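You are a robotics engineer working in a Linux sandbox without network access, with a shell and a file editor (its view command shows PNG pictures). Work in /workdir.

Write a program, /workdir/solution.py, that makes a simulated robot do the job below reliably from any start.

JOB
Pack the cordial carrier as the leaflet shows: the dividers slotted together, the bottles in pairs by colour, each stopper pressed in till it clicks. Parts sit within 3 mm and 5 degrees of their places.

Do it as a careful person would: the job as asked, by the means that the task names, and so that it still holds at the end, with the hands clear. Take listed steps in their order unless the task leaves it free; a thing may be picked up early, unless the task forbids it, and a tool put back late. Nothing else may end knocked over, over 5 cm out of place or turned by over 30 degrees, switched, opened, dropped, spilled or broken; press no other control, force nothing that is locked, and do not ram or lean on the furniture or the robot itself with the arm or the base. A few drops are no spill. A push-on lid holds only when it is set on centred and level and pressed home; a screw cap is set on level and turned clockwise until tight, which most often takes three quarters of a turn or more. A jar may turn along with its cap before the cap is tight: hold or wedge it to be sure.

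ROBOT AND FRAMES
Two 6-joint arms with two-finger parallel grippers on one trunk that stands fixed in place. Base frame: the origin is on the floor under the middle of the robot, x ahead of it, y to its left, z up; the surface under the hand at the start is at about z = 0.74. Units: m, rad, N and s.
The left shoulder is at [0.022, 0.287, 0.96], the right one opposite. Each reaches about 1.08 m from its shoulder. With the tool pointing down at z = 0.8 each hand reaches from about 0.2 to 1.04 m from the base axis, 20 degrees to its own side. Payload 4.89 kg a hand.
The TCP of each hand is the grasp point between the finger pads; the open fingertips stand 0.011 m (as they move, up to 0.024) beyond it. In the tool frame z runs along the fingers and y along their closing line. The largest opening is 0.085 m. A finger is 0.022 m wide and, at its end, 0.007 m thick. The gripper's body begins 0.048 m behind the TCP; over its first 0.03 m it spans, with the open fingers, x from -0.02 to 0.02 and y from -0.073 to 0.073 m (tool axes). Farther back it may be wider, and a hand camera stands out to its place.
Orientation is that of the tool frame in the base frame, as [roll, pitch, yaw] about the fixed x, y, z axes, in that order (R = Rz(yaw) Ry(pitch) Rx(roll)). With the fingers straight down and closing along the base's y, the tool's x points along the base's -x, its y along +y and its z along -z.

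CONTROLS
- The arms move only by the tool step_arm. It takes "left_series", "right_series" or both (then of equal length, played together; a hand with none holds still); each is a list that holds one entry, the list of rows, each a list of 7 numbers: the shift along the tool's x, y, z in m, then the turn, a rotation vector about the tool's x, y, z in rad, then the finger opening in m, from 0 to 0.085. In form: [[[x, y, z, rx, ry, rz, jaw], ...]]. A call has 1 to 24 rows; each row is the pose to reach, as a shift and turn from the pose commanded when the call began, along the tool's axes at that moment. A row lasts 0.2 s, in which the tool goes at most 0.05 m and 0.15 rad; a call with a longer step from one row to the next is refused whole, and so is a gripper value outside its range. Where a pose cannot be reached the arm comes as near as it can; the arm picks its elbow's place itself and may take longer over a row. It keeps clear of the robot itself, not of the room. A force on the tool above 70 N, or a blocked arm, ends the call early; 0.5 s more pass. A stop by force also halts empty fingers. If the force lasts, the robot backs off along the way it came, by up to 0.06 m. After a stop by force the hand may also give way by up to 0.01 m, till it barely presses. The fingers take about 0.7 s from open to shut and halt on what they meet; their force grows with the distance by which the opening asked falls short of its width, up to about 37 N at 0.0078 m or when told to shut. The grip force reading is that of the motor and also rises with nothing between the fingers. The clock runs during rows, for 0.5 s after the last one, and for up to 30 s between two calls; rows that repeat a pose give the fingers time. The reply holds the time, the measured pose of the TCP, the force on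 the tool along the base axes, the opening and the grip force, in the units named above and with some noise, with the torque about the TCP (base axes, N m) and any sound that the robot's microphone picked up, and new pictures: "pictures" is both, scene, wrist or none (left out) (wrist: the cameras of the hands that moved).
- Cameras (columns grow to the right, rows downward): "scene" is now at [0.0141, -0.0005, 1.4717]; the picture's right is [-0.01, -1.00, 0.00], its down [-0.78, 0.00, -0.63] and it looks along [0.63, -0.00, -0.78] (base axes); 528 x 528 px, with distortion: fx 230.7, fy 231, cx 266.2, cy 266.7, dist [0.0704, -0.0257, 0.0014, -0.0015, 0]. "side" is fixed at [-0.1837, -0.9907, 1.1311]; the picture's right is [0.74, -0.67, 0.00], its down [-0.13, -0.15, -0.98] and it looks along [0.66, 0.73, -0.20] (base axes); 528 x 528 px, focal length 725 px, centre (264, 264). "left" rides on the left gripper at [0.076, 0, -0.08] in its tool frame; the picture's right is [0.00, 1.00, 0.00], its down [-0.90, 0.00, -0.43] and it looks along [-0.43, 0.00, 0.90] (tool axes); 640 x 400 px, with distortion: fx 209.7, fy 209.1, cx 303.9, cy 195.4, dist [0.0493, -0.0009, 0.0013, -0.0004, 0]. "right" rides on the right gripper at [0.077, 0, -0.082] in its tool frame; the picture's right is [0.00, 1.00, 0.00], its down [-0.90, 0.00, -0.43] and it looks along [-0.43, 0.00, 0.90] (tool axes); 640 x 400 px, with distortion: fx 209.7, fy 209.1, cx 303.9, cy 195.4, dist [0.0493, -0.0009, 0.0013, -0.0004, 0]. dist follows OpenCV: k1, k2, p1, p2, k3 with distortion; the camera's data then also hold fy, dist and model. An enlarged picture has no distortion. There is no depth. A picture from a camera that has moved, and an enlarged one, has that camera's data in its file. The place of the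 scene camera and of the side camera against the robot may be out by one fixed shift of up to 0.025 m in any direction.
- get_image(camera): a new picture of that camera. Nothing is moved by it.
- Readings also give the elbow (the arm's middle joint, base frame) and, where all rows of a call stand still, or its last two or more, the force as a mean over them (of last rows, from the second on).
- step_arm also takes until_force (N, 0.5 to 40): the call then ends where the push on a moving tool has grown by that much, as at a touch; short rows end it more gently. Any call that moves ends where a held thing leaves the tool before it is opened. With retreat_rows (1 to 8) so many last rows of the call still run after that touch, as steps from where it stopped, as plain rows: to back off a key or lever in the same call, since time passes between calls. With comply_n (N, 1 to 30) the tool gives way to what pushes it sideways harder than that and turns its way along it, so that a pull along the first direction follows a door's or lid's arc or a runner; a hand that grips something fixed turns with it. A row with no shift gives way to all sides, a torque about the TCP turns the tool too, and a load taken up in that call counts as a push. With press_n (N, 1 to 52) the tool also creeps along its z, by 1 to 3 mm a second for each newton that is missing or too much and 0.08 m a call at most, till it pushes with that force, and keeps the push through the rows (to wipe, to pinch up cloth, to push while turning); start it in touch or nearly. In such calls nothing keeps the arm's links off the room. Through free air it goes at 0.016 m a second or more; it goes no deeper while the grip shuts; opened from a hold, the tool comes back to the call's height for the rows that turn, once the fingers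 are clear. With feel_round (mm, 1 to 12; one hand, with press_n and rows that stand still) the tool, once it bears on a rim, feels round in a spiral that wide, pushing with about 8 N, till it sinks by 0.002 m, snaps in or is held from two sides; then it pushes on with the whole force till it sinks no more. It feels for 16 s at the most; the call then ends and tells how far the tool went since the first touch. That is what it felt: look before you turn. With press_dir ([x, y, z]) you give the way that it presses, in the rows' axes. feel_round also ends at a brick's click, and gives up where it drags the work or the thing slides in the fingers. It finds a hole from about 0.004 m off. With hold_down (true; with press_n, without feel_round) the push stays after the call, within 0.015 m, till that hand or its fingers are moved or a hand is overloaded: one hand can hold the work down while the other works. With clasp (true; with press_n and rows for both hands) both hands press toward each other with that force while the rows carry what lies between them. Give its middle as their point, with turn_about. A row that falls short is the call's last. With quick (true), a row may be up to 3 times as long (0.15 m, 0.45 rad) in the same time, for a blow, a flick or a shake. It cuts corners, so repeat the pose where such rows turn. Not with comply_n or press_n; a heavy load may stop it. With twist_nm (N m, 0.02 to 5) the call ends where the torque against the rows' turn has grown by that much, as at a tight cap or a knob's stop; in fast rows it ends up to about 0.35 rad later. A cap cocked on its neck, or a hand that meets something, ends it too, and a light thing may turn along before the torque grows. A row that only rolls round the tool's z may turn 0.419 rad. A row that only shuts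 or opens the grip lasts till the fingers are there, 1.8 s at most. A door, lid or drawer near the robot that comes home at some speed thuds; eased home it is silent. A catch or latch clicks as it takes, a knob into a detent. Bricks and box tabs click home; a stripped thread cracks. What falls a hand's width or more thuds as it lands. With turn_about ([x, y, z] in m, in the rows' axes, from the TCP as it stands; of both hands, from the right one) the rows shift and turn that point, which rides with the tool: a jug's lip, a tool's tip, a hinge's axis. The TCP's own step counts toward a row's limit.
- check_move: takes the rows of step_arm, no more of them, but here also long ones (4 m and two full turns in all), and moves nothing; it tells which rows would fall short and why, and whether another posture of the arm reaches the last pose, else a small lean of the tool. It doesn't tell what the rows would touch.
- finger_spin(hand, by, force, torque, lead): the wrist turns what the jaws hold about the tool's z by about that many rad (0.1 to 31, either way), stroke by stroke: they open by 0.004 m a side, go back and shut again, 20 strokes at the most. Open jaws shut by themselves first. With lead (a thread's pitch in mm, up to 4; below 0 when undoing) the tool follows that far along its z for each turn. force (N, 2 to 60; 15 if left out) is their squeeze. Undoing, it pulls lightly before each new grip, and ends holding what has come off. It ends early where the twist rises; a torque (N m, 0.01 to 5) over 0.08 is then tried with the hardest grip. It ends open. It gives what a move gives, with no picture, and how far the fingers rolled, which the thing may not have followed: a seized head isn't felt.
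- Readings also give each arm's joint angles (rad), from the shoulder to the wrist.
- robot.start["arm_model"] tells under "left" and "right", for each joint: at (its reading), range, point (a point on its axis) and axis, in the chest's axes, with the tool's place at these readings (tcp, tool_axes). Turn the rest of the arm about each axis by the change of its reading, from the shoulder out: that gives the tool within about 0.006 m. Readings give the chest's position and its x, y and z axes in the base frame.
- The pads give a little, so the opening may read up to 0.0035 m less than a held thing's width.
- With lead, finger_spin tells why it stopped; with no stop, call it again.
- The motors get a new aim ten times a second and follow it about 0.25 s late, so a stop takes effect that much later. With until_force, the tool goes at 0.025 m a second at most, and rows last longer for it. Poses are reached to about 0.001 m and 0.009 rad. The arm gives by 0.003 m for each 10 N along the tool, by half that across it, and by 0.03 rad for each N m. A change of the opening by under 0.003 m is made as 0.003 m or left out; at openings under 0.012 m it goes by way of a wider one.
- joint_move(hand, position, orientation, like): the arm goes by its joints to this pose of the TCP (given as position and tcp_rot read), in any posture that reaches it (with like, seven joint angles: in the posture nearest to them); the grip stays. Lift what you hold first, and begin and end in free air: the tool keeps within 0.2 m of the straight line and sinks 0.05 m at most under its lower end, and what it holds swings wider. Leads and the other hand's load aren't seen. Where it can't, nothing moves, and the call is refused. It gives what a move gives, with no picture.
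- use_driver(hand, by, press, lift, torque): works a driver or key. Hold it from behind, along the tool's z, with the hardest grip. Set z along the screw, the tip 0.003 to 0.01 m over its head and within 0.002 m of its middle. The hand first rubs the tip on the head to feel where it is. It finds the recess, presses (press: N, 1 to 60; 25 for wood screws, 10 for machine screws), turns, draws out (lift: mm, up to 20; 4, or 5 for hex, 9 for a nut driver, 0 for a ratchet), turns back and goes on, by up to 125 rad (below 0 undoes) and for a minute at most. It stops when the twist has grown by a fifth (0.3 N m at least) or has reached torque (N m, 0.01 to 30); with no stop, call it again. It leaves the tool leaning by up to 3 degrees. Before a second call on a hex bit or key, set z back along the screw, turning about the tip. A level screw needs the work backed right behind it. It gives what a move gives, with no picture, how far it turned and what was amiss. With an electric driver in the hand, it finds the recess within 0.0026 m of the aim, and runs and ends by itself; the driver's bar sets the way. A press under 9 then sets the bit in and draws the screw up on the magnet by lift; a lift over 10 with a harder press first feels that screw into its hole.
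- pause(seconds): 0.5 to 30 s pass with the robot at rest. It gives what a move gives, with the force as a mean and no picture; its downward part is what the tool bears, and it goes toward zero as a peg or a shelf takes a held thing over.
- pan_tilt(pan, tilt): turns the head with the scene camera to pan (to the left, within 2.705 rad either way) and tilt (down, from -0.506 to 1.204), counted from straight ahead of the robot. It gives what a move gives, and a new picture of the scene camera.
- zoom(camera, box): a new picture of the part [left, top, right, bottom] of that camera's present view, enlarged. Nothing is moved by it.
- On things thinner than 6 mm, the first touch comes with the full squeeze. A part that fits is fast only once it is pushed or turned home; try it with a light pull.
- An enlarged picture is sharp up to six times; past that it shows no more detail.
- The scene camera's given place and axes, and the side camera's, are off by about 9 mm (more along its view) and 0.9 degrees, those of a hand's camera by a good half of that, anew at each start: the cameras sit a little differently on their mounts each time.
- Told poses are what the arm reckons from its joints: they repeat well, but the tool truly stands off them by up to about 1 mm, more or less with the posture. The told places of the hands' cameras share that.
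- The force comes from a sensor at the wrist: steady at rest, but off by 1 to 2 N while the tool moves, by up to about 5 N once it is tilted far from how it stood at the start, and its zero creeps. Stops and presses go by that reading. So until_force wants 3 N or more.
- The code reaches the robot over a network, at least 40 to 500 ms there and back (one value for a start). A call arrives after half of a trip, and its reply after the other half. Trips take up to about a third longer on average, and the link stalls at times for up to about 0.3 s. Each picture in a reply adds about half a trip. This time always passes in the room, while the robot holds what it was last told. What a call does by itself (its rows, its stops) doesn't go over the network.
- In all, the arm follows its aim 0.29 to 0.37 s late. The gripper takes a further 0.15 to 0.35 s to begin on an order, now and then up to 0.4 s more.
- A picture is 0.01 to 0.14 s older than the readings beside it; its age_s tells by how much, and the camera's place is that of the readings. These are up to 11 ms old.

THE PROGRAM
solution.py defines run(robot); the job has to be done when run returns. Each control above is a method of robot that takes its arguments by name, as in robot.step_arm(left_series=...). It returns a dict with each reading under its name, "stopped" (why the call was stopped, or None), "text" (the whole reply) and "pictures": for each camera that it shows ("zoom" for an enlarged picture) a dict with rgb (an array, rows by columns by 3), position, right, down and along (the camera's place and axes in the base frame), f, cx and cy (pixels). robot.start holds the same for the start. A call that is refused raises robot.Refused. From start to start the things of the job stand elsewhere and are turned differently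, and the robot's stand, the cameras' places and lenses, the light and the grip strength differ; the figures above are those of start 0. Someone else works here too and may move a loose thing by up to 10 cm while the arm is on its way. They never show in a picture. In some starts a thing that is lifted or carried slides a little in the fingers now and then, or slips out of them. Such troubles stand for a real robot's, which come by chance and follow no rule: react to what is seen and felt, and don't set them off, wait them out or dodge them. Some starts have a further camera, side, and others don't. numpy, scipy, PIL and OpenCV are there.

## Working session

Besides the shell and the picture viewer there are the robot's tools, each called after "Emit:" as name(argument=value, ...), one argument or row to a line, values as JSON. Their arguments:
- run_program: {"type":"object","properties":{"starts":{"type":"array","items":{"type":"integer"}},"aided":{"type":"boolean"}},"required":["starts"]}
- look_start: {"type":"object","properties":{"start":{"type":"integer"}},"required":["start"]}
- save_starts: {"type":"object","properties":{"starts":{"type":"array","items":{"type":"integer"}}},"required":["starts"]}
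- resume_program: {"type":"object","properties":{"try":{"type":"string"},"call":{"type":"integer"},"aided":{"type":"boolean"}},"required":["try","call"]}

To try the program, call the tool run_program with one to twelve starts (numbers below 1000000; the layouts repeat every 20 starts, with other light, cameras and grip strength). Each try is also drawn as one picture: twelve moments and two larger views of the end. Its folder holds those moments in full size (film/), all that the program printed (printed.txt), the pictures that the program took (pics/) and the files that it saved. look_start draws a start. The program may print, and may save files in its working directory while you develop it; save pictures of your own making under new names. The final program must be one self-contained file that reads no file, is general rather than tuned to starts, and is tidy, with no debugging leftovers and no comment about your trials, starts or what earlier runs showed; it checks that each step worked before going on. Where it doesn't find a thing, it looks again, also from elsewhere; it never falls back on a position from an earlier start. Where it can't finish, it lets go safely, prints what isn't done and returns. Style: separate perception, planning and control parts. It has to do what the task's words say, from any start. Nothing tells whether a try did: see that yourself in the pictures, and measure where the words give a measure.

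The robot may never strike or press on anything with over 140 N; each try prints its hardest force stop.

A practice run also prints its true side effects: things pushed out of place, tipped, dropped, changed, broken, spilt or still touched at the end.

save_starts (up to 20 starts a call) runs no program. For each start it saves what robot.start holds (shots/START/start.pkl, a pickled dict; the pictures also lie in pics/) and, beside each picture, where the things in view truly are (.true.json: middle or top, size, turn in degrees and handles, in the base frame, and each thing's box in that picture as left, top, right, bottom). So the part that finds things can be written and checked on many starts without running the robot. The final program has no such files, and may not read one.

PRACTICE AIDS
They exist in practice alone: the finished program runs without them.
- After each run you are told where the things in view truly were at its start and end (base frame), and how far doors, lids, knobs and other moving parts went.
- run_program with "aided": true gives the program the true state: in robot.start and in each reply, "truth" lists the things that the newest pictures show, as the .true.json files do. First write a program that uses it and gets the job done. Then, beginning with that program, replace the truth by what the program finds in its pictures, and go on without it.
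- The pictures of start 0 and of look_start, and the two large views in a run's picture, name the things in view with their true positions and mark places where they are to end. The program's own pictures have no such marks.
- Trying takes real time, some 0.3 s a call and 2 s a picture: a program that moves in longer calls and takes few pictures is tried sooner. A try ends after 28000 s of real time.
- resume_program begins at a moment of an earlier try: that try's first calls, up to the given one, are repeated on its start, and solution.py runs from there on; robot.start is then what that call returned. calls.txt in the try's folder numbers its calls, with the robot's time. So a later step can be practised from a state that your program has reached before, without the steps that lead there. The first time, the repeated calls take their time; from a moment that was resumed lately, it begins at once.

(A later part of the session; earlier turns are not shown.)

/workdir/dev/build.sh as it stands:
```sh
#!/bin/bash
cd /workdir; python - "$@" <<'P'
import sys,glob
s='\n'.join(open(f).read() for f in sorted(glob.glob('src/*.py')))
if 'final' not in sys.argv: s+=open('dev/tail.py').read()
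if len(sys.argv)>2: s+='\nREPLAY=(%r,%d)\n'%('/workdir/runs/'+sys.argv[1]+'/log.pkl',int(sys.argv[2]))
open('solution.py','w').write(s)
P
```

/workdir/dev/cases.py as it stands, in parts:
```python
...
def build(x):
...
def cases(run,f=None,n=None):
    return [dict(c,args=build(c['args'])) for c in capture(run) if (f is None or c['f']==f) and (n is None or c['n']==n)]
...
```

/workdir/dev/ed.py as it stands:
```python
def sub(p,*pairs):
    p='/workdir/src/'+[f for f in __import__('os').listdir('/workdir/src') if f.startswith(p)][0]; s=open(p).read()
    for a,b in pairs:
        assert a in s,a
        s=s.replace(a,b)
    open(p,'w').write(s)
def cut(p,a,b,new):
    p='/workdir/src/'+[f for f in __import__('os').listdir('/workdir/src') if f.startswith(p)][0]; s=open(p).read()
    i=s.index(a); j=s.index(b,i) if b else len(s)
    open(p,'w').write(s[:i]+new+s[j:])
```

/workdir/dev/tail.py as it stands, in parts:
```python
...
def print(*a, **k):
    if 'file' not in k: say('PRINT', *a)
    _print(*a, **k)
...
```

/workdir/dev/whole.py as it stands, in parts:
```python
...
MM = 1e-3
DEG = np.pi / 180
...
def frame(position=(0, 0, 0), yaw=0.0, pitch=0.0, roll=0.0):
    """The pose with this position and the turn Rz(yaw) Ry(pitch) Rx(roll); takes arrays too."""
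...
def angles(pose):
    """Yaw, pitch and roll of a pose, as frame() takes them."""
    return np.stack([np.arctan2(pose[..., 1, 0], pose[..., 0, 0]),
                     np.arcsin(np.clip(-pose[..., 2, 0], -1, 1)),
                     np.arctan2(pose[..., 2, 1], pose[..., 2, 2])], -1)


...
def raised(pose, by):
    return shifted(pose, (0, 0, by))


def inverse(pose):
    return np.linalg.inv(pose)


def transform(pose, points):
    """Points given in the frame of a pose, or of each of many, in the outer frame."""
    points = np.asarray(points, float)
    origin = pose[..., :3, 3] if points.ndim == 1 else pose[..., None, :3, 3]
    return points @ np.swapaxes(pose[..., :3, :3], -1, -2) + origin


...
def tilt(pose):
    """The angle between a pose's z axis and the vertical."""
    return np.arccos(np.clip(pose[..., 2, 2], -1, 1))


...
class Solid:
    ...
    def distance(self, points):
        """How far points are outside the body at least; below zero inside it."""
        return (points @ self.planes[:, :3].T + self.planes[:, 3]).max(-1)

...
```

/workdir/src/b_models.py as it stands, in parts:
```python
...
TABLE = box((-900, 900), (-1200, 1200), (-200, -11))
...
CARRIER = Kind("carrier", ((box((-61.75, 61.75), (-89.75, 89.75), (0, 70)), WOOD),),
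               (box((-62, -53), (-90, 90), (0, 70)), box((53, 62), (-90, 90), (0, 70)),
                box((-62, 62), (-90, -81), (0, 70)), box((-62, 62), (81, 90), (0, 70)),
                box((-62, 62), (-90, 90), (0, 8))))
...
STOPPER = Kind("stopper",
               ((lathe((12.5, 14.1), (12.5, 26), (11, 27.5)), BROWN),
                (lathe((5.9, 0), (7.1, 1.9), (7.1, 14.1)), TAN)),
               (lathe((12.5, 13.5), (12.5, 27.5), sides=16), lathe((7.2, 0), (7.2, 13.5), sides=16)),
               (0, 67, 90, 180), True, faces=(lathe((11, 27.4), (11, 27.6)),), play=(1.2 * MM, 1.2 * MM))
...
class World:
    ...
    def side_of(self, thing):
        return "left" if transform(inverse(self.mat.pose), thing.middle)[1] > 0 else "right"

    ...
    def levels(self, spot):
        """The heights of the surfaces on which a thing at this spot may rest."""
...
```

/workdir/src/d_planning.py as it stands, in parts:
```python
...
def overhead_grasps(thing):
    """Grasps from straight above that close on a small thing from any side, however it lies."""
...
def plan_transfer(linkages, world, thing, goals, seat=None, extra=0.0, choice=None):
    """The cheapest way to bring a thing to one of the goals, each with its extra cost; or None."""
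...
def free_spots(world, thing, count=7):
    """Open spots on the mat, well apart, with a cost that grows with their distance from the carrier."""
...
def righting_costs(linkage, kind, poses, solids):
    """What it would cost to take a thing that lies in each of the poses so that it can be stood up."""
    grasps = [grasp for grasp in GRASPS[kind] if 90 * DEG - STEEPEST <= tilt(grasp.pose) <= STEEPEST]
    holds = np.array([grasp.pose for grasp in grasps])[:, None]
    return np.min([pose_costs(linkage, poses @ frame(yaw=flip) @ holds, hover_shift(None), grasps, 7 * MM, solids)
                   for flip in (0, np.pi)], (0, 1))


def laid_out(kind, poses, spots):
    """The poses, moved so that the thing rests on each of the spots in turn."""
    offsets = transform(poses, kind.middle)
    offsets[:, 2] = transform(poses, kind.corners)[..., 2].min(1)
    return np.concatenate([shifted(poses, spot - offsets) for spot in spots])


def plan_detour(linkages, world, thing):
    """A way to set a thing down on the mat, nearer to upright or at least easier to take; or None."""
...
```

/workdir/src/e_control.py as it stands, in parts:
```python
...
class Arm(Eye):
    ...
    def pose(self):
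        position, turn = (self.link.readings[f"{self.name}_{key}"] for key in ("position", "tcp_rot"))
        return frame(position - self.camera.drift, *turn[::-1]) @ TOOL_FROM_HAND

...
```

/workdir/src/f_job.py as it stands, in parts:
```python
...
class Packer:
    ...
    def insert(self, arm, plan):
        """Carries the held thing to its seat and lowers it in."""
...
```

```bash
cd /workdir && awk '$1>=400' runs/027_start102/log.txt | grep -v "check_carrier\|check_mouth\|feel \|EVENT" | cut -c1-150 | head -90
```

```text
405 809 examine stoppe 0.69 [747.3,-341.3,768.7] t0 ERR[-0.7,-0.3,-0.3] T0
405 809 examine stoppe 0.53 [796.7,-396.4,763.3] t91 ERR[-1.3,-0.4,0.3] T90
405 809 survey right {'stoppe': 6} clutter 0 (10s)
405 809 plan_step stopper of the far yellow bottle right [0.0,-0.0,0.0]>[15.0,-0.0,0.0] cost 0.0 (5s)
409 822 find_again stoppe 0.68 [617.4,-224.8,764.3] t0 ERR[0.4,0.2,-0.7] T0 moved[1.0,0.6,0.3] fill 0.82 
419 842 find_in_hand stoppe 0.74 [745.5,9.5,940.8] t1 ERR[0.5,0.5,0.8] T1 slid[-0.0,0.5,1.2][-0.0,0.9,0.2] 
422 847 find_in_hand stoppe 0.71 [746.1,11.0,919.9] t0 ERR[0.1,1.0,0.9] T1 slid[-0.2,0.3,-0.2][0.0,0.0,0.0] 
423 847 find_again yellow 0.83 [746.7,11.5,819.4] t0 ERR[-0.3,0.5,1.4] T0 moved[0.6,1.2,0.1] fill 0.40 
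428 860 lower True [0.5,0.5,0.0] 
432 866 find_again stoppe 0.76 [747.1,11.6,878.6] t0 ERR[0.1,0.6,0.6] T0 moved[0.4,0.1,-0.0] fill 0.84 
443 889 plan_step stopper of the far red bottle right [-15.0,-0.0,0.0]>[-0.0,-0.0,0.0] cost 1.9 
448 901 find_again stoppe 0.84 [748.5,-341.7,768.8] t0 ERR[0.5,-0.7,-0.2] T0 moved[1.2,-0.4,0.2] fill 0.90 
460 923 find_in_hand stoppe 0.84 [746.3,-46.2,941.5] t1 ERR[0.3,-0.2,0.5] T0 slid[0.3,-0.3,0.3][-0.0,0.9,0.0] 
463 928 find_in_hand stoppe 0.80 [745.3,-46.2,919.5] t0 ERR[0.3,-0.2,0.5] T1 slid[-0.4,0.6,-0.1][-0.0,-0.1,-0.0] 
464 928 find_again red bo 0.83 [746.0,-45.0,819.3] t0 ERR[-0.0,-0.0,1.3] T0 moved[0.2,1.1,0.1] fill 0.25 
467 938 lower True [0.5,0.3,-0.0] 
471 944 find_again stoppe 0.73 [746.8,-44.9,878.6] t0 ERR[0.8,0.1,0.6] T0 moved[0.8,0.1,0.1] fill 0.71 
480 964 plan_step stopper of the far purple bottle right [-16.0,-0.0,0.0]>[-0.0,-0.0,0.0] cost 1.9 
485 974 find_again stoppe 0.84 [690.6,-341.3,768.8] t0 ERR[0.6,-0.3,-0.2] T0 moved[1.0,-0.1,0.3] fill 0.91 
497 996 find_in_hand stoppe 0.78 [744.9,-100.7,941.0] t1 ERR[0.9,0.3,0.0] T0 slid[-0.1,0.4,0.3][0.0,0.7,-0.1] 
500 1002 find_in_hand stoppe 0.86 [744.6,-101.9,919.6] t0 ERR[0.6,0.1,0.6] T1 slid[-0.1,-0.2,0.2][-0.0,0.1,-0.0] 
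501 1002 find_again purple 0.75 [746.3,-100.7,819.2] t0 ERR[-0.7,0.3,1.2] T0 moved[1.0,0.4,0.1] fill 0.20 
506 1014 lower True [0.3,0.3,0.2] 
510 1020 find_again stoppe 0.70 [746.6,-100.4,878.5] t0 ERR[0.6,-0.4,0.5] T0 moved[0.3,0.3,0.0] fill 0.66 
519 1040 plan_step stopper of the near yellow bottle right DETOUR [-15.0,0.0,0.0]>[30.0,-0.0,0.0] cost 4.3 (11s)
524 1061 find_again stoppe 0.77 [563.0,-426.6,754.6] t180 ERR[-0.0,-0.6,0.6] T180 moved[1.2,0.1,0.2] fill 0.84 
534 1084 find_in_hand stoppe 0.55 [669.0,156.6,794.6] t180 ERR[-0.0,0.6,0.6] T180 slid[0.5,1.2,-0.1][0.0,-0.1,-0.2] 
537 1088 find_in_hand stoppe 0.56 [669.3,155.6,792.6] t180 ERR[0.3,0.6,0.6] T180 slid[0.0,-0.0,-0.4][-0.0,0.2,-0.1] 
551 1115 examine stoppe 0.52 [667.6,154.7,765.5] t180 ERR[-0.4,-0.3,0.5] T180
551 1115 plan_step stopper of the near yellow bottle right DETOUR [-15.0,-0.0,-0.0]>[0.0,0.0,0.0] cost 4.7 (9s)
555 1135 find_again stoppe 0.72 [696.5,-492.6,753.8] t180 ERR[0.5,-0.6,-0.2] T180 moved[1.5,0.4,-0.1] fill 0.83 
566 1158 find_in_hand stoppe 0.57 [769.7,-243.8,794.7] t180 ERR[0.7,0.2,0.7] T180 slid[-0.3,0.5,0.3][0.0,0.1,-0.1] 
569 1162 find_in_hand stoppe 0.59 [769.8,-244.1,793.9] t179 ERR[0.8,-0.1,0.9] T180 slid[0.3,-0.0,0.7][0.0,-0.3,-0.1] 
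580 1184 examine stoppe 0.49 [768.5,-245.1,765.2] t180 ERR[-0.5,-0.1,0.2] T180
580 1184 plan_step stopper of the near yellow bottle right DETOUR [45.0,0.0,0.0]>[60.0,-0.0,0.0] cost 4.1 (9s)
584 1201 find_again stoppe 0.65 [768.7,-244.1,765.6] t180 ERR[-0.3,0.9,0.6] T180 moved[0.2,1.0,0.5] fill 0.83 
597 1225 find_in_hand stoppe 0.58 [768.0,-183.0,794.2] t180 ERR[-1.0,1.0,1.2] T179 slid[0.6,1.4,0.1][0.0,-0.4,0.1] 
601 1232 find_in_hand stoppe 0.54 [770.2,-184.3,793.6] t180 ERR[-0.8,0.7,0.6] T179 slid[0.0,0.1,-0.2][0.0,0.2,0.0] 
615 1260 examine stoppe 0.49 [770.1,-185.6,764.8] t180 ERR[-0.9,-0.6,-0.2] T180
615 1260 plan_step stopper of the near yellow bottle right DETOUR [60.0,0.0,0.0]>[45.0,0.0,0.0] cost 4.4 (9s)
619 1277 find_again stoppe 0.69 [770.0,-184.5,765.2] t180 ERR[-1.0,0.5,0.2] T180 moved[-0.1,1.1,0.4] fill 0.87 
628 1295 find_in_hand stoppe 0.56 [768.8,-243.5,794.1] t180 ERR[-0.2,0.5,1.1] T180 slid[0.1,1.5,0.4][-0.0,-0.2,-0.1] 
632 1301 find_in_hand stoppe 0.54 [769.8,-244.6,794.0] t180 ERR[-0.2,0.4,1.0] T180 slid[0.2,-0.2,-0.1][-0.0,-0.0,-0.1] 
644 1325 examine stoppe 0.50 [769.6,-245.8,765.0] t180 ERR[-0.4,-0.8,0.0] T180
644 1325 plan_step stopper of the near yellow bottle right DETOUR [45.0,-0.0,0.0]>[60.0,-0.0,-0.0] cost 4.2 (8s)
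648 1342 find_again stoppe 0.66 [769.7,-244.8,765.5] t180 ERR[-0.3,0.2,0.5] T180 moved[0.1,1.0,0.5] fill 0.85 
661 1366 find_in_hand stoppe 0.57 [768.8,-183.7,793.8] t180 ERR[-0.2,0.3,0.8] T180 slid[0.3,1.2,0.4][0.0,-0.3,0.1] 
665 1372 find_in_hand stoppe 0.57 [769.6,-183.9,794.1] t180 ERR[-0.4,1.1,1.1] T179 slid[-0.1,0.2,0.0][-0.0,-0.1,0.1] 
676 1395 examine stoppe 0.46 [769.7,-185.4,765.0] t180 ERR[-0.3,-0.4,0.0] T180
676 1395 plan_step stopper of the near yellow bottle right DETOUR [60.0,0.0,0.0]>[45.0,-0.0,0.0] cost 4.3 (9s)
680 1413 find_again stoppe 0.72 [769.8,-184.4,765.3] t180 ERR[-0.2,0.6,0.3] T180 moved[0.1,1.0,0.2] fill 0.87 
692 1435 find_in_hand stoppe 0.57 [768.3,-243.6,794.1] t180 ERR[-0.7,0.4,1.1] T180 slid[0.2,1.1,0.4][0.0,-0.4,-0.0] 
696 1441 find_in_hand stoppe 0.56 [769.4,-244.5,793.2] t180 ERR[-0.6,0.5,0.2] T180 slid[-0.0,0.2,-0.2][0.0,0.0,0.1] 
707 1463 examine stoppe 0.52 [769.2,-244.8,765.8] t180 ERR[-0.8,-0.8,0.8] T180
707 1463 plan_step stopper of the near yellow bottle right DETOUR [-2.0,1.0,0.0]>[-120.0,-0.0,0.0] cost 8.6 (5s)
711 1477 find_again stoppe 0.75 [798.0,-395.8,763.4] t91 ERR[-0.0,0.2,0.4] T90 moved[1.2,0.6,0.0] fill 0.83 
720 1498 find_in_hand stoppe 0.62 [772.0,-180.4,793.5] t90 ERR[-1.0,-1.4,0.5] T89 slid[1.6,-0.1,1.2][-0.0,-0.5,0.0] 
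724 1504 find_in_hand stoppe 0.66 [772.9,-178.4,793.3] t91 ERR[-1.1,-1.4,0.3] T90 slid[0.4,-0.1,0.2][-0.2,0.7,0.0] 
736 1532 examine stoppe 0.55 [776.6,-180.0,763.1] t90 ERR[-0.4,-1.0,-0.9] T90
736 1532 plan_step stopper of the near yellow bottle right [-120.0,40.0,0.0]>[30.0,-50.0,0.0] cost 9.9 
740 1543 find_again stoppe 0.74 [776.1,-180.6,763.0] t90 ERR[-0.9,-1.6,-1.0] T90 moved[-0.4,-0.7,-0.1] fill 0.83 
753 1570 find_in_hand stoppe 0.68 [688.7,10.9,944.3] t0 ERR[-0.3,0.9,1.3] T0 slid[-1.3,0.6,0.1][-0.1,0.3,0.1] (3s)
756 1578 find_in_hand stoppe 0.71 [689.5,11.1,920.4] t0 ERR[-0.5,0.1,1.4] T1 slid[0.2,-0.2,-0.0][-0.1,0.3,0.1] 
757 1578 find_again yellow 0.75 [689.9,11.7,819.3] t0 ERR[-1.1,-0.3,1.3] T0 moved[0.8,0.4,-0.0] fill 0.58 
762 1590 lower True [0.6,0.2,0.9] 
766 1597 find_again stoppe 0.75 [690.4,12.2,879.0] t0 ERR[-0.6,0.2,1.0] T0 moved[0.5,0.4,0.4] fill 0.69 
777 1621 plan_step stopper of the near red bottle left DETOUR [-1.0,40.0,0.0]>[0.0,-50.0,0.0] cost 14.1 (4s)
783 1642 find_again stoppe 0.78 [666.5,153.7,766.0] t180 ERR[-1.5,-1.3,1.0] T180 moved[-1.1,-1.0,0.5] fill 0.91 
794 1665 find_in_hand stoppe 0.38 [622.8,195.2,794.7] t90 ERR[-1.2,-0.8,0.7] T90 slid[0.1,-0.2,-1.0][-0.0,-0.3,-0.0] 
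797 1671 find_in_hand stoppe 0.32 [621.5,195.3,795.7] t90 ERR[-1.5,-1.7,0.7] T91 slid[0.0,-0.0,0.5][-0.0,-0.1,-0.0] 
811 1698 examine stoppe 0.82 [623.3,199.3,764.3] t90 ERR[-0.7,-0.7,0.3] T90
811 1698 plan_step stopper of the near red bottle left [-0.0,50.0,0.0]>[-15.0,-40.0,0.0] cost 8.4 
815 1707 find_again stoppe 0.73 [621.8,198.5,764.6] t90 ERR[-2.2,-1.5,0.6] T90 moved[-1.5,-0.8,0.3] fill 0.77 
825 1727 find_in_hand stoppe 0.81 [689.7,-44.2,939.8] t0 ERR[-0.3,-1.2,0.8] T0 slid[-0.4,0.1,-0.2][-0.0,-0.0,0.0] (3s)
828 1734 find_in_hand stoppe 0.78 [689.1,-45.2,920.4] t0 ERR[-0.9,-1.2,1.4] T1 slid[-0.1,-0.1,0.5][-0.0,0.1,0.0] 
829 1734 find_again red bo 0.75 [690.6,-44.6,819.0] t0 ERR[-0.4,-0.6,1.0] T0 moved[0.1,0.4,-0.3] fill 0.70 
834 1747 lower True [-0.7,-0.6,0.3] 
838 1753 find_again stoppe 0.89 [690.3,-45.3,879.0] t0 ERR[-0.7,-1.3,1.0] T0 moved[-0.3,-0.7,0.7] fill 0.81 
848 1775 plan_step stopper of the near purple bottle right DETOUR [-75.0,50.0,-0.0]>[-30.0,-40.0,0.0] cost 18.1 
854 1794 find_again stoppe 0.67 [769.6,-246.2,765.6] t180 ERR[-0.4,-2.2,0.6] T180 moved[0.5,-1.4,-0.3] fill 0.85 
867 1822 find_in_hand stoppe 0.49 [643.7,157.9,795.3] t90 ERR[0.7,-0.1,1.3] T91 slid[0.4,-0.1,-1.1][-0.3,-0.0,-0.1] 
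870 1827 find_in_hand stoppe 0.53 [642.8,158.9,795.4] t90 ERR[-0.2,-0.1,1.4] T91 slid[-0.4,-0.3,0.2][-0.1,0.1,-0.0] 
882 1852 examine stoppe 0.74 [637.5,161.4,763.0] t67 ERR[-0.5,-0.6,1.0] T67
882 1852 plan_step stopper of the near purple bottle left [-30.0,17.0,0.0]>[-15.0,-50.0,0.0] cost 5.9 
889 1873 find_again stoppe 0.83 [636.6,161.0,763.1] t66 ERR[-1.4,-1.0,1.1] T67 moved[-0.9,-0.4,0.2] fill 0.87 
899 1892 find_in_hand stoppe 0.67 [691.3,-100.8,940.3] t1 ERR[-0.7,-0.8,1.3] T1 slid[0.5,0.2,-0.3][-0.1,-0.7,0.0] 
902 1900 find_in_hand stoppe 0.70 [689.9,-101.8,919.4] t0 ERR[-1.1,-1.8,1.4] T2 slid[0.0,-0.3,0.1][-0.1,0.3,0.0] 
903 1900 find_again purple 0.73 [689.8,-101.9,819.0] t0 ERR[-0.2,-0.9,1.0] T0 moved[-0.1,-0.5,-0.2] fill 0.59 
908 1913 lower True [-0.1,-0.1,1.3] 
912 1919 find_again stoppe 0.90 [690.2,-101.7,879.0] t0 ERR[0.2,-0.7,1.0] T0 moved[0.4,0.2,0.8] fill 0.86 
```

```bash
cd /workdir && cat dev/cases.py; cat dev/p1.py
```

```text
"""replay a run with its own solution.py, capture perception inputs in plain form"""
import sys,os,pickle,importlib.util,cv2,numpy as np
def capture(run):
    d='/workdir/runs/'+run; out=d+'/cases.pkl'
    if os.path.exists(out): return pickle.load(open(out,'rb'))
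    os.makedirs('/tmp/rp%d'%os.getpid(),exist_ok=True); cwd=os.getcwd(); os.chdir('/tmp/rp%d'%os.getpid())
    sp=importlib.util.spec_from_file_location('sol',d+'/solution.py'); S=importlib.util.module_from_spec(sp); sys.modules['sol']=S; sp.loader.exec_module(S)
    C=[]; memo={}
    def plain(x):
        if isinstance(x,S.View):
            k=x.__dict__.get('_png')
            if k is None: k=x._png=cv2.imencode('.png',x.rgb)[1]
            return ('V',k,x.focal,x.centre,x.told,dict(vars(x.camera)),plain(x.fingers))
        if isinstance(x,S.Solid): return ('S',x.corners)
        if isinstance(x,S.Kind): return ('K',x.name)
        if isinstance(x,S.Thing): return ('T',x.kind.name,x.pose,x.score)
        if isinstance(x,S.World): return ('W',plain(x.mat),plain(x.carrier),plain(x.loose),{s.name:p for s,p in x.packed.items()},{k:plain(v) for k,v in x.clutter.items()})
        if isinstance(x,S.Seat): return ('E',x.name)
        if isinstance(x,(list,tuple)): return [plain(y) for y in x]
        if isinstance(x,dict): return None
        return x
    depth=[0]
    for name in 'recognise find_again find_in_hand search find_clutter find_carrier plan_step refine'.split():
        def mk(name,f):
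            def g(*a,**k):
                if not depth[0]: C.append(dict(f=name,n=len(S._LOG),args=plain(a),truth=S._T[0]))
                depth[0]+=1
                try: return f(*a,**k)
                finally: depth[0]-=1
            return g
        setattr(S,name,mk(name,getattr(S,name)))
    S.REPLAY=(d+'/log.pkl',None); S.run(None); os.chdir(cwd)
    pickle.dump(C,open(out,'wb')); return C
def build(x):
    import whole as W
    K={k.name:k for k in(W.MAT,W.CARRIER,W.SHORT,W.HANDLE,W.STOPPER,*W.BOTTLES)}; seats={s.name:s for st in SEATS() for s in st}
    if isinstance(x,list): return [build(y) for y in x]
    if not isinstance(x,tuple): return x
    if x[0]=='S': return W.Solid(x[1]*1000)
    if x[0]=='K': return K[x[1]]
    if x[0]=='E': return seats[x[1]]
    if x[0]=='T': return W.Thing(K[x[1]],x[2],x[3])
    if x[0]=='W':
        w=W.World(); w.steps=SEATS(); w.seats=list(seats.values()); w.mat,w.carrier,w.loose=map(build,x[1:4]); w.packed={seats[k]:v for k,v in x[4].items()}; w.clutter={k:build(v) for k,v in x[5].items()}; return w
    v=W.View.__new__(W.View); v.rgb=cv2.imdecode(x[1],1); v.focal,v.centre,v.told=x[2:5]; v.camera=W.Camera(**x[5]); v.fingers=build(x[6]); v.blurred={}; return v
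_S=[]
def SEATS():
    import whole as W
    if not _S: _S.extend(W.leaflet())
    return _S
def cases(run,f=None,n=None):
    return [dict(c,args=build(c['args'])) for c in capture(run) if (f is None or c['f']==f) and (n is None or c['n']==n)]
if __name__=='__main__':
    for r in sys.argv[1:]: print(r,len(capture(r)))
from lib import *
import pickle,os
os.chdir('/workdir'); sys.path.insert(0,'/workdir'); from tt import things
def build(s):
    T=things(s); st=pickle.load(open(f'shots/{s}/start.pkl','rb'))
    h=[x for x in T if x['name']=='handle divider'][0]['centre']; o=np.array([h[0]-.105,h[1]+.235,.751])
    w=World(); w.mat=Thing(MAT,frame(o+[.02,0,0])); w.carrier=Thing(CARRIER,frame(o))
    rng=np.random.default_rng(s)
    for x in T:
        k=kind_of(x)
        if k and k is not CARRIER:
            P=frame(yaw=x['yaw']*DEG,pitch=0)
            if x['tilt']: P=frame(yaw=(np.pi/2 if k.glass else (x['yaw']+(90 if rng.random()<.5 else -90))*DEG),pitch=x['tilt']*DEG)
            P=shifted(P,np.array(x['centre'])-transform(P,[0,0,k.height/2])); w.loose.append(Thing(k,P))
    rim=np.array([[o[0]+.108+.09*np.cos(a),o[1]+.605+.10*np.sin(a)] for a in np.arange(8)*np.pi/4])
    w.clutter={'left':[Solid(np.vstack([np.c_[rim+k*(rim.mean(0)-rim),np.full(8,.74+z)] for k,z in((0,0),(0,.015),(.4,.065))])/MM)]}
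    chest=frame(st['chest position'])
    return w,{h:Linkage(st['arm_model'][h],chest) for h in('right','left')}
if __name__=='__main__':
  for s in map(int,sys.argv[1:]):
    w,L=build(s); out=[]; t0=time.time()
    for step in leaflet():
        for seat in step:
            for k in range(4):
                p=plan_step(L,w,seat)
                if not p: out.append('NONE:'+seat.name); w.packed[seat]=inverse(w.carrier.pose)@w.place_of(seat); break
                a,b=p.start@p.grasp.pose,p.goal@p.grasp.pose; f=lambda a:'%d/%d'%tuple(np.round(angles(a)[:2]/DEG))
                out.append(f"{seat.kind.name[:2]}{p.side[0].upper()}{'' if p.seat else '*'}({f(a)}>{f(b)}{'n' if p.opening-p.grasp.width<.01 else ''} {p.cost:.0f})")
                w.loose.remove(p.thing)
                if p.seat:
                    w.packed[seat]=inverse(w.carrier.pose)@p.goal
                    if seat.kind is STOPPER:
                        q=plan_press(L[p.side],b,transform(p.goal,[0,0,.0275]),w.solids(without=seat)); out[-1]+='p'+('NONE' if q is None else '%d'%np.round(angles(q)[1]/DEG))
                    break
                w.loose.append(Thing(seat.kind,p.goal))
    print(s,w.carrier.pose[:2,3],'%.0fs'%(time.time()-t0),' '.join(out))
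```

```bash
cd /workdir && python - <<'P'
import sys; sys.path.insert(0,'dev')
from ed import sub,cut
cut('d','def plan_detour','def plan_step','''def plan_detour(linkages, world, thing):
    """A way to set a thing down on the mat, nearer to upright or at least easier to take; or None.

    The cost includes that of standing the thing up from where it is put.
    """
    spots, costs = free_spots(world, thing)
    if not len(spots):
        return None
    kind, lean, headings = thing.kind, tilt(thing.pose), np.arange(0, 360, 15) * DEG
    linkage, solids = linkages[world.side_of(thing)], world.solids(without=thing)
    extra = np.repeat(costs, len(headings))

    def laid_over(pitch):
        poses = frame(yaw=headings[::2], pitch=pitch)
        return laid_out(kind, np.concatenate([poses, poses @ frame(yaw=np.pi)]), spots)

    plan = None
    if lean < 135 * DEG:
        plan = plan_transfer(linkages, world, thing, laid_out(kind, frame(yaw=headings), spots), extra=extra)
    if not plan and lean > 30 * DEG:
        lying = laid_over(90 * DEG)
        goals = raised(laid_over(TOPPLING), 3 * MM) if lean > 135 * DEG else lying
        plan = plan_transfer(linkages, world, thing, goals, extra=extra + righting_costs(linkage, kind, lying, solids))
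    if not plan and kind is STOPPER:
        goals = laid_out(kind, frame(yaw=headings) @ thing.pose, spots)
        extra = extra + np.minimum(righting_costs(linkage, kind, goals, solids), LAST_RESORT)
        plan = plan_transfer(linkages, world, thing, goals, extra=extra, choice=overhead_grasps(thing))
    return plan


''')
sub('d',('''CEILING = TABLE''','''TOPPLING = 105 * DEG    # tilt from which a stopper that stood on its head falls onto its side
LAST_RESORT = 40        # cost of a move that may bring a thing no nearer to its seat
CEILING = TABLE'''))
P
grep -n "def plan_detour" -B3 -A3 src/d_planning.py | head -12; grep -n "def plan_step" -B4 -A1 src/d_planning.py; head -20 dev/lib.py
cat > dev/p5.py <<'P'
from lib import *
import cases as C, p1
_,L=p1.build(2)
f=lambda a:'%d/%d'%tuple(np.round(angles(a)[:2]/DEG))
for n in map(int,sys.argv[2:]):
    c=C.cases(sys.argv[1],'plan_step',n)[0]; _,w,seat=c['args']
    print(n,'mat z %.1f'%(w.mat.pose[2,3]*1000))
    for t in list(w.loose):
        z0=t.pose.copy(); out=[]
        for dz in (-1.2,-0.6,0,0.6):
            t.pose=raised(z0,dz*MM); p=plan_detour(L,w,t)
            out.append('NONE' if not p else '%s %s>%s t%d %.0f'%(p.side[0],f(p.start@p.grasp.pose),f(p.goal@p.grasp.pose),round(tilt(p.goal)/DEG),p.cost))
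        t.pose=z0; print('  ',(t.middle*1000).round(1),round(tilt(t.pose)/DEG),' | '.join(out),flush=True)
P
cd dev && OMP_NUM_THREADS=1 timeout 550 python p5.py 027_start102 519 615
```

```text
323-    return np.concatenate([shifted(poses, spot - offsets) for spot in spots])
324-
325-
326:def plan_detour(linkages, world, thing):
327-    """A way to set a thing down on the mat, nearer to upright or at least easier to take; or None.
328-
329-    The cost includes that of standing the thing up from where it is put.
352-        plan = plan_transfer(linkages, world, thing, goals, extra=extra, choice=overhead_grasps(thing))
353-    return plan
354-
355-
356:def plan_step(linkages, world, seat):
357-    """The next transfer toward filling a seat: straight there if any thing allows it; or None."""
import sys,glob; sys.path.insert(0,'/workdir/dev')
from data import *
SRC='\n'.join(open(f).read() for f in sorted(glob.glob('/workdir/src/*.py')))
import os
if open('/workdir/dev/whole.py').read()!=SRC:
    open(f'/tmp/w{os.getpid()}','w').write(SRC); os.system(f'cp /tmp/w{os.getpid()} /workdir/dev/w{os.getpid()} && mv /workdir/dev/w{os.getpid()} /workdir/dev/whole.py')
from whole import *
from mont import mont
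import time
np.set_printoptions(suppress=True,precision=2,linewidth=200)
def hand_of(p): q=p['pose']; return frame(q[:3],*q[3:])
def mkview(p,cams):
    H=hand_of(p); return View(p,cams[p['hand']],[(s,H) for s in finger_solids(p['width'])])
def overlay(v,things,crop=None):
    im=v.rgb[...,::-1].copy()
    for t,col in zip(things,[(0,255,0),(255,255,0),(255,0,255)]*20):
        for s in [s for s,c in t.kind.looks]+list(t.kind.glass):
            pts,n=outline(v,s,t.pose); ok=v.sees(pts,[(o,t.pose) for o,_ in t.kind.looks if o is not s])
            for u in v.project(pts[ok]): cv2.circle(im,(int(round(u[0]*16)),int(round(u[1]*16))),14,col,-1,cv2.LINE_AA,4)
    return im
519 mat z 752.2
   [ 803.8 -396.6  763.2] 91 r -2/11>-60/10 t90 9 | r -2/11>-60/10 t90 9 | r -2/11>-60/10 t90 9 | r -2/11>-60/10 t90 9
   [ 695.  -493.   746.9] 180 r -15/0>30/0 t180 45 | r -15/0>30/0 t180 45 | r -59/-30>-30/45 t105 17 | r -89/40>-30/-35 t105 16
   [ 561.8 -426.7  747.4] 180 r -15/0>30/0 t180 45 | r -15/0>30/0 t180 44 | r -45/-40>-30/35 t105 17 | r -45/-40>-30/35 t105 17
615 mat z 752.2
   [ 803.8 -396.6  763.2] 91 r -2/1>60/0 t90 7 | r -2/1>60/0 t90 7 | r -2/1>60/0 t90 7 | r -2/1>60/0 t90 7
   [667.6 154.7 758.5] 180 l -15/0>-15/0 t180 42 | l -1/30>0/-45 t105 12 | l -1/40>0/-35 t105 11 | l -1/-50>0/25 t105 11
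   [ 770.1 -185.6  757.7] 180 r 60/0>45/0 t180 45 | r 60/0>45/0 t180 45 | r 29/-30>-120/45 t105 16 | r 44/-40>60/35 t105 14
```

```bash
cd /workdir && python - <<'P'
import sys; sys.path.insert(0,'dev')
from ed import sub,cut
sub('b',('''        foot = transform(thing.pose, thing.kind.corners)[:, 2].min()
        in_carrier = CARRIER.looks[0][0].distance(transform(inverse(self.carrier.pose), thing.middle)) < 0
        return not in_carrier and any(abs(foot - self.levels(thing.middle)) < 7 * MM)
''','''        in_carrier = CARRIER.looks[0][0].distance(transform(inverse(self.carrier.pose), thing.middle)) < 0
        return not in_carrier and any(abs(thing.foot - self.levels(thing.middle)) < 7 * MM)

    def settled(self, thing):
        """The thing, raised a little if it seems to be sunk into the surface that it rests on."""
        depths = self.levels(thing.middle) - thing.foot
        return replace(thing, pose=raised(thing.pose, depths[depths < 3 * MM].max(initial=0)))
'''),
('''    @property
    def solids(self):
        return [(solid, self.pose) for solid in self.kind.bulk]
''','''    @property
    def foot(self):
        return transform(self.pose, self.kind.corners)[:, 2].min()

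    @property
    def solids(self):
        return [(solid, self.pose) for solid in self.kind.bulk]
'''))
sub('f',('''        return [thing for thing in found if thing.score > thing.kind.clear]''','''        return [world.settled(thing) for thing in found if thing.score > thing.kind.clear]'''))
P
sed -i 's/t.pose=raised(z0,dz\*MM); p=/t.pose=raised(z0,dz*MM); t.pose=w.settled(t).pose; p=/; s/(-1.2,-0.6,0,0.6)/(-1.2,1.2)/' dev/p5.py
cd dev && OMP_NUM_THREADS=1 timeout 550 python p5.py 027_start102 519 615 & cd /workdir/dev; sleep 3; OMP_NUM_THREADS=1 timeout 550 python p1.py 1 2 4 14 18 | sed 's/sh[RL]([^)]*)//g; s/ha[RL]([^)]*)//g'; wait
```

```text
519 mat z 752.2
   [ 803.8 -396.6  763.2] 91 r -2/11>-60/10 t90 8 | r -2/11>-60/10 t90 8
   [ 695.  -493.   746.9] 180 r -89/50>-30/-25 t105 16 | r -89/50>-30/-25 t105 16
   [ 561.8 -426.7  747.4] 180 r -45/-40>-30/35 t105 17 | r -60/-50>-30/25 t105 16
615 mat z 752.2
   [ 803.8 -396.6  763.2] 91 r -2/1>60/0 t90 7 | r -2/1>60/0 t90 7
   [667.6 154.7 758.5] 180 l -1/-50>0/25 t105 11 | l -1/-50>0/25 t105 11
   [ 770.1 -185.6  757.7] 180 r 44/-40>60/35 t105 14 | r 44/-40>60/35 t105 14
1 [ 0.82 -0.05] 20s    yeL(19/-8>0/-8 1) yeL(-15/0>-15/0 0) reL(12/-16>0/-16 2) reL(21/-8>0/-8 0) puL(-15/-16>-30/-16 2) puL(28/-8>0/-8 1) stR(-11/-10>15/-10 0)p-8 stR(-9/-10>0/-10 1)p0 stR(-84/0>-15/0 1)p0 stR(-30/0>0/0 2)p0 stR(-15/0>0/0 2)p0 stR(1/-40>-120/50 13)p0
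2 [ 0.72 -0.05] 25s    yeL(6/0>0/0 0) yeL(6/0>-15/0 0) reL(15/0>0/0 0) reL(13/0>0/0 0) puL(-15/-8>-30/-8 1) puL(30/0>0/0 1) stR(-91/0>15/0 1)p0 stR(-15/0>0/0 2)p0 stR(-15/0>0/0 1)p0 stR*(-2/10>-60/10 8) stL(120/-40>120/50 14)p0 stR*(-101/50>-30/-25 16) stL*(-30/5>0/-10 4) stL(0/40>-15/-50 9)p0 stR*(-5/50>150/-25 17) stL(-30/-55>-135/50 15)p0
4 [ 0.62 -0.1 ] 30s    yeL(0/0>0/0 0) yeL(2/0>-30/0 1) reL(15/0>0/0 1) reL(15/0>0/0 1) puL(-15/0>-30/0 1) puL*(90/0>30/0 5) puL*(30/45>0/-45 9) puL(15/0>0/0 1) stR(-30/0>15/0 0)p0 stR(-26/0>0/0 0)p0 stR(-4/0>15/0 0)p0 stR(-75/0>-15/0 0)p0 stR(-34/0>0/0 1)p0 stR(-70/0>-15/0 1)p0
14 [0.82 0.  ] 14s    yeL(30/-8>15/-8 0) yeL(-15/0>-15/0 0) reL(15/-8>0/-8 1) reL(15/0>0/0 0) puL(-15/-16>-30/-16 1) puL(30/-8>0/-8 0) stR(-4/-10>30/-10 1)p-16 stR(7/-10>0/-10 1)p-4 stR(-15/0>0/0 2)p0 stR(-15/-10>0/-10 3)p0 stR(117/37>15/-30 7)p0 stR(97/40>45/-50 9)p0
18 [0.62 0.1 ] 21s    yeL(7/0>0/0 0) yeL*(90/50>15/-40 11) yeL(0/0>-15/0 0) reL(24/0>0/0 0) reL(30/0>0/0 0) puL(2/0>-15/0 0) puL(30/0>0/0 0) stR(12/0>45/0 1)p0 stR(-23/0>0/0 2)p0 stR(-15/0>0/0 2)p0 stR(-30/0>0/0 3)p0 stR(164/28>15/-40 9)p0 stR(-97/40>45/-50 9)p0
```

```bash
cd /workdir && bash dev/build.sh && awk 'length>120' src/*.py
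```

```text
(no output)
```

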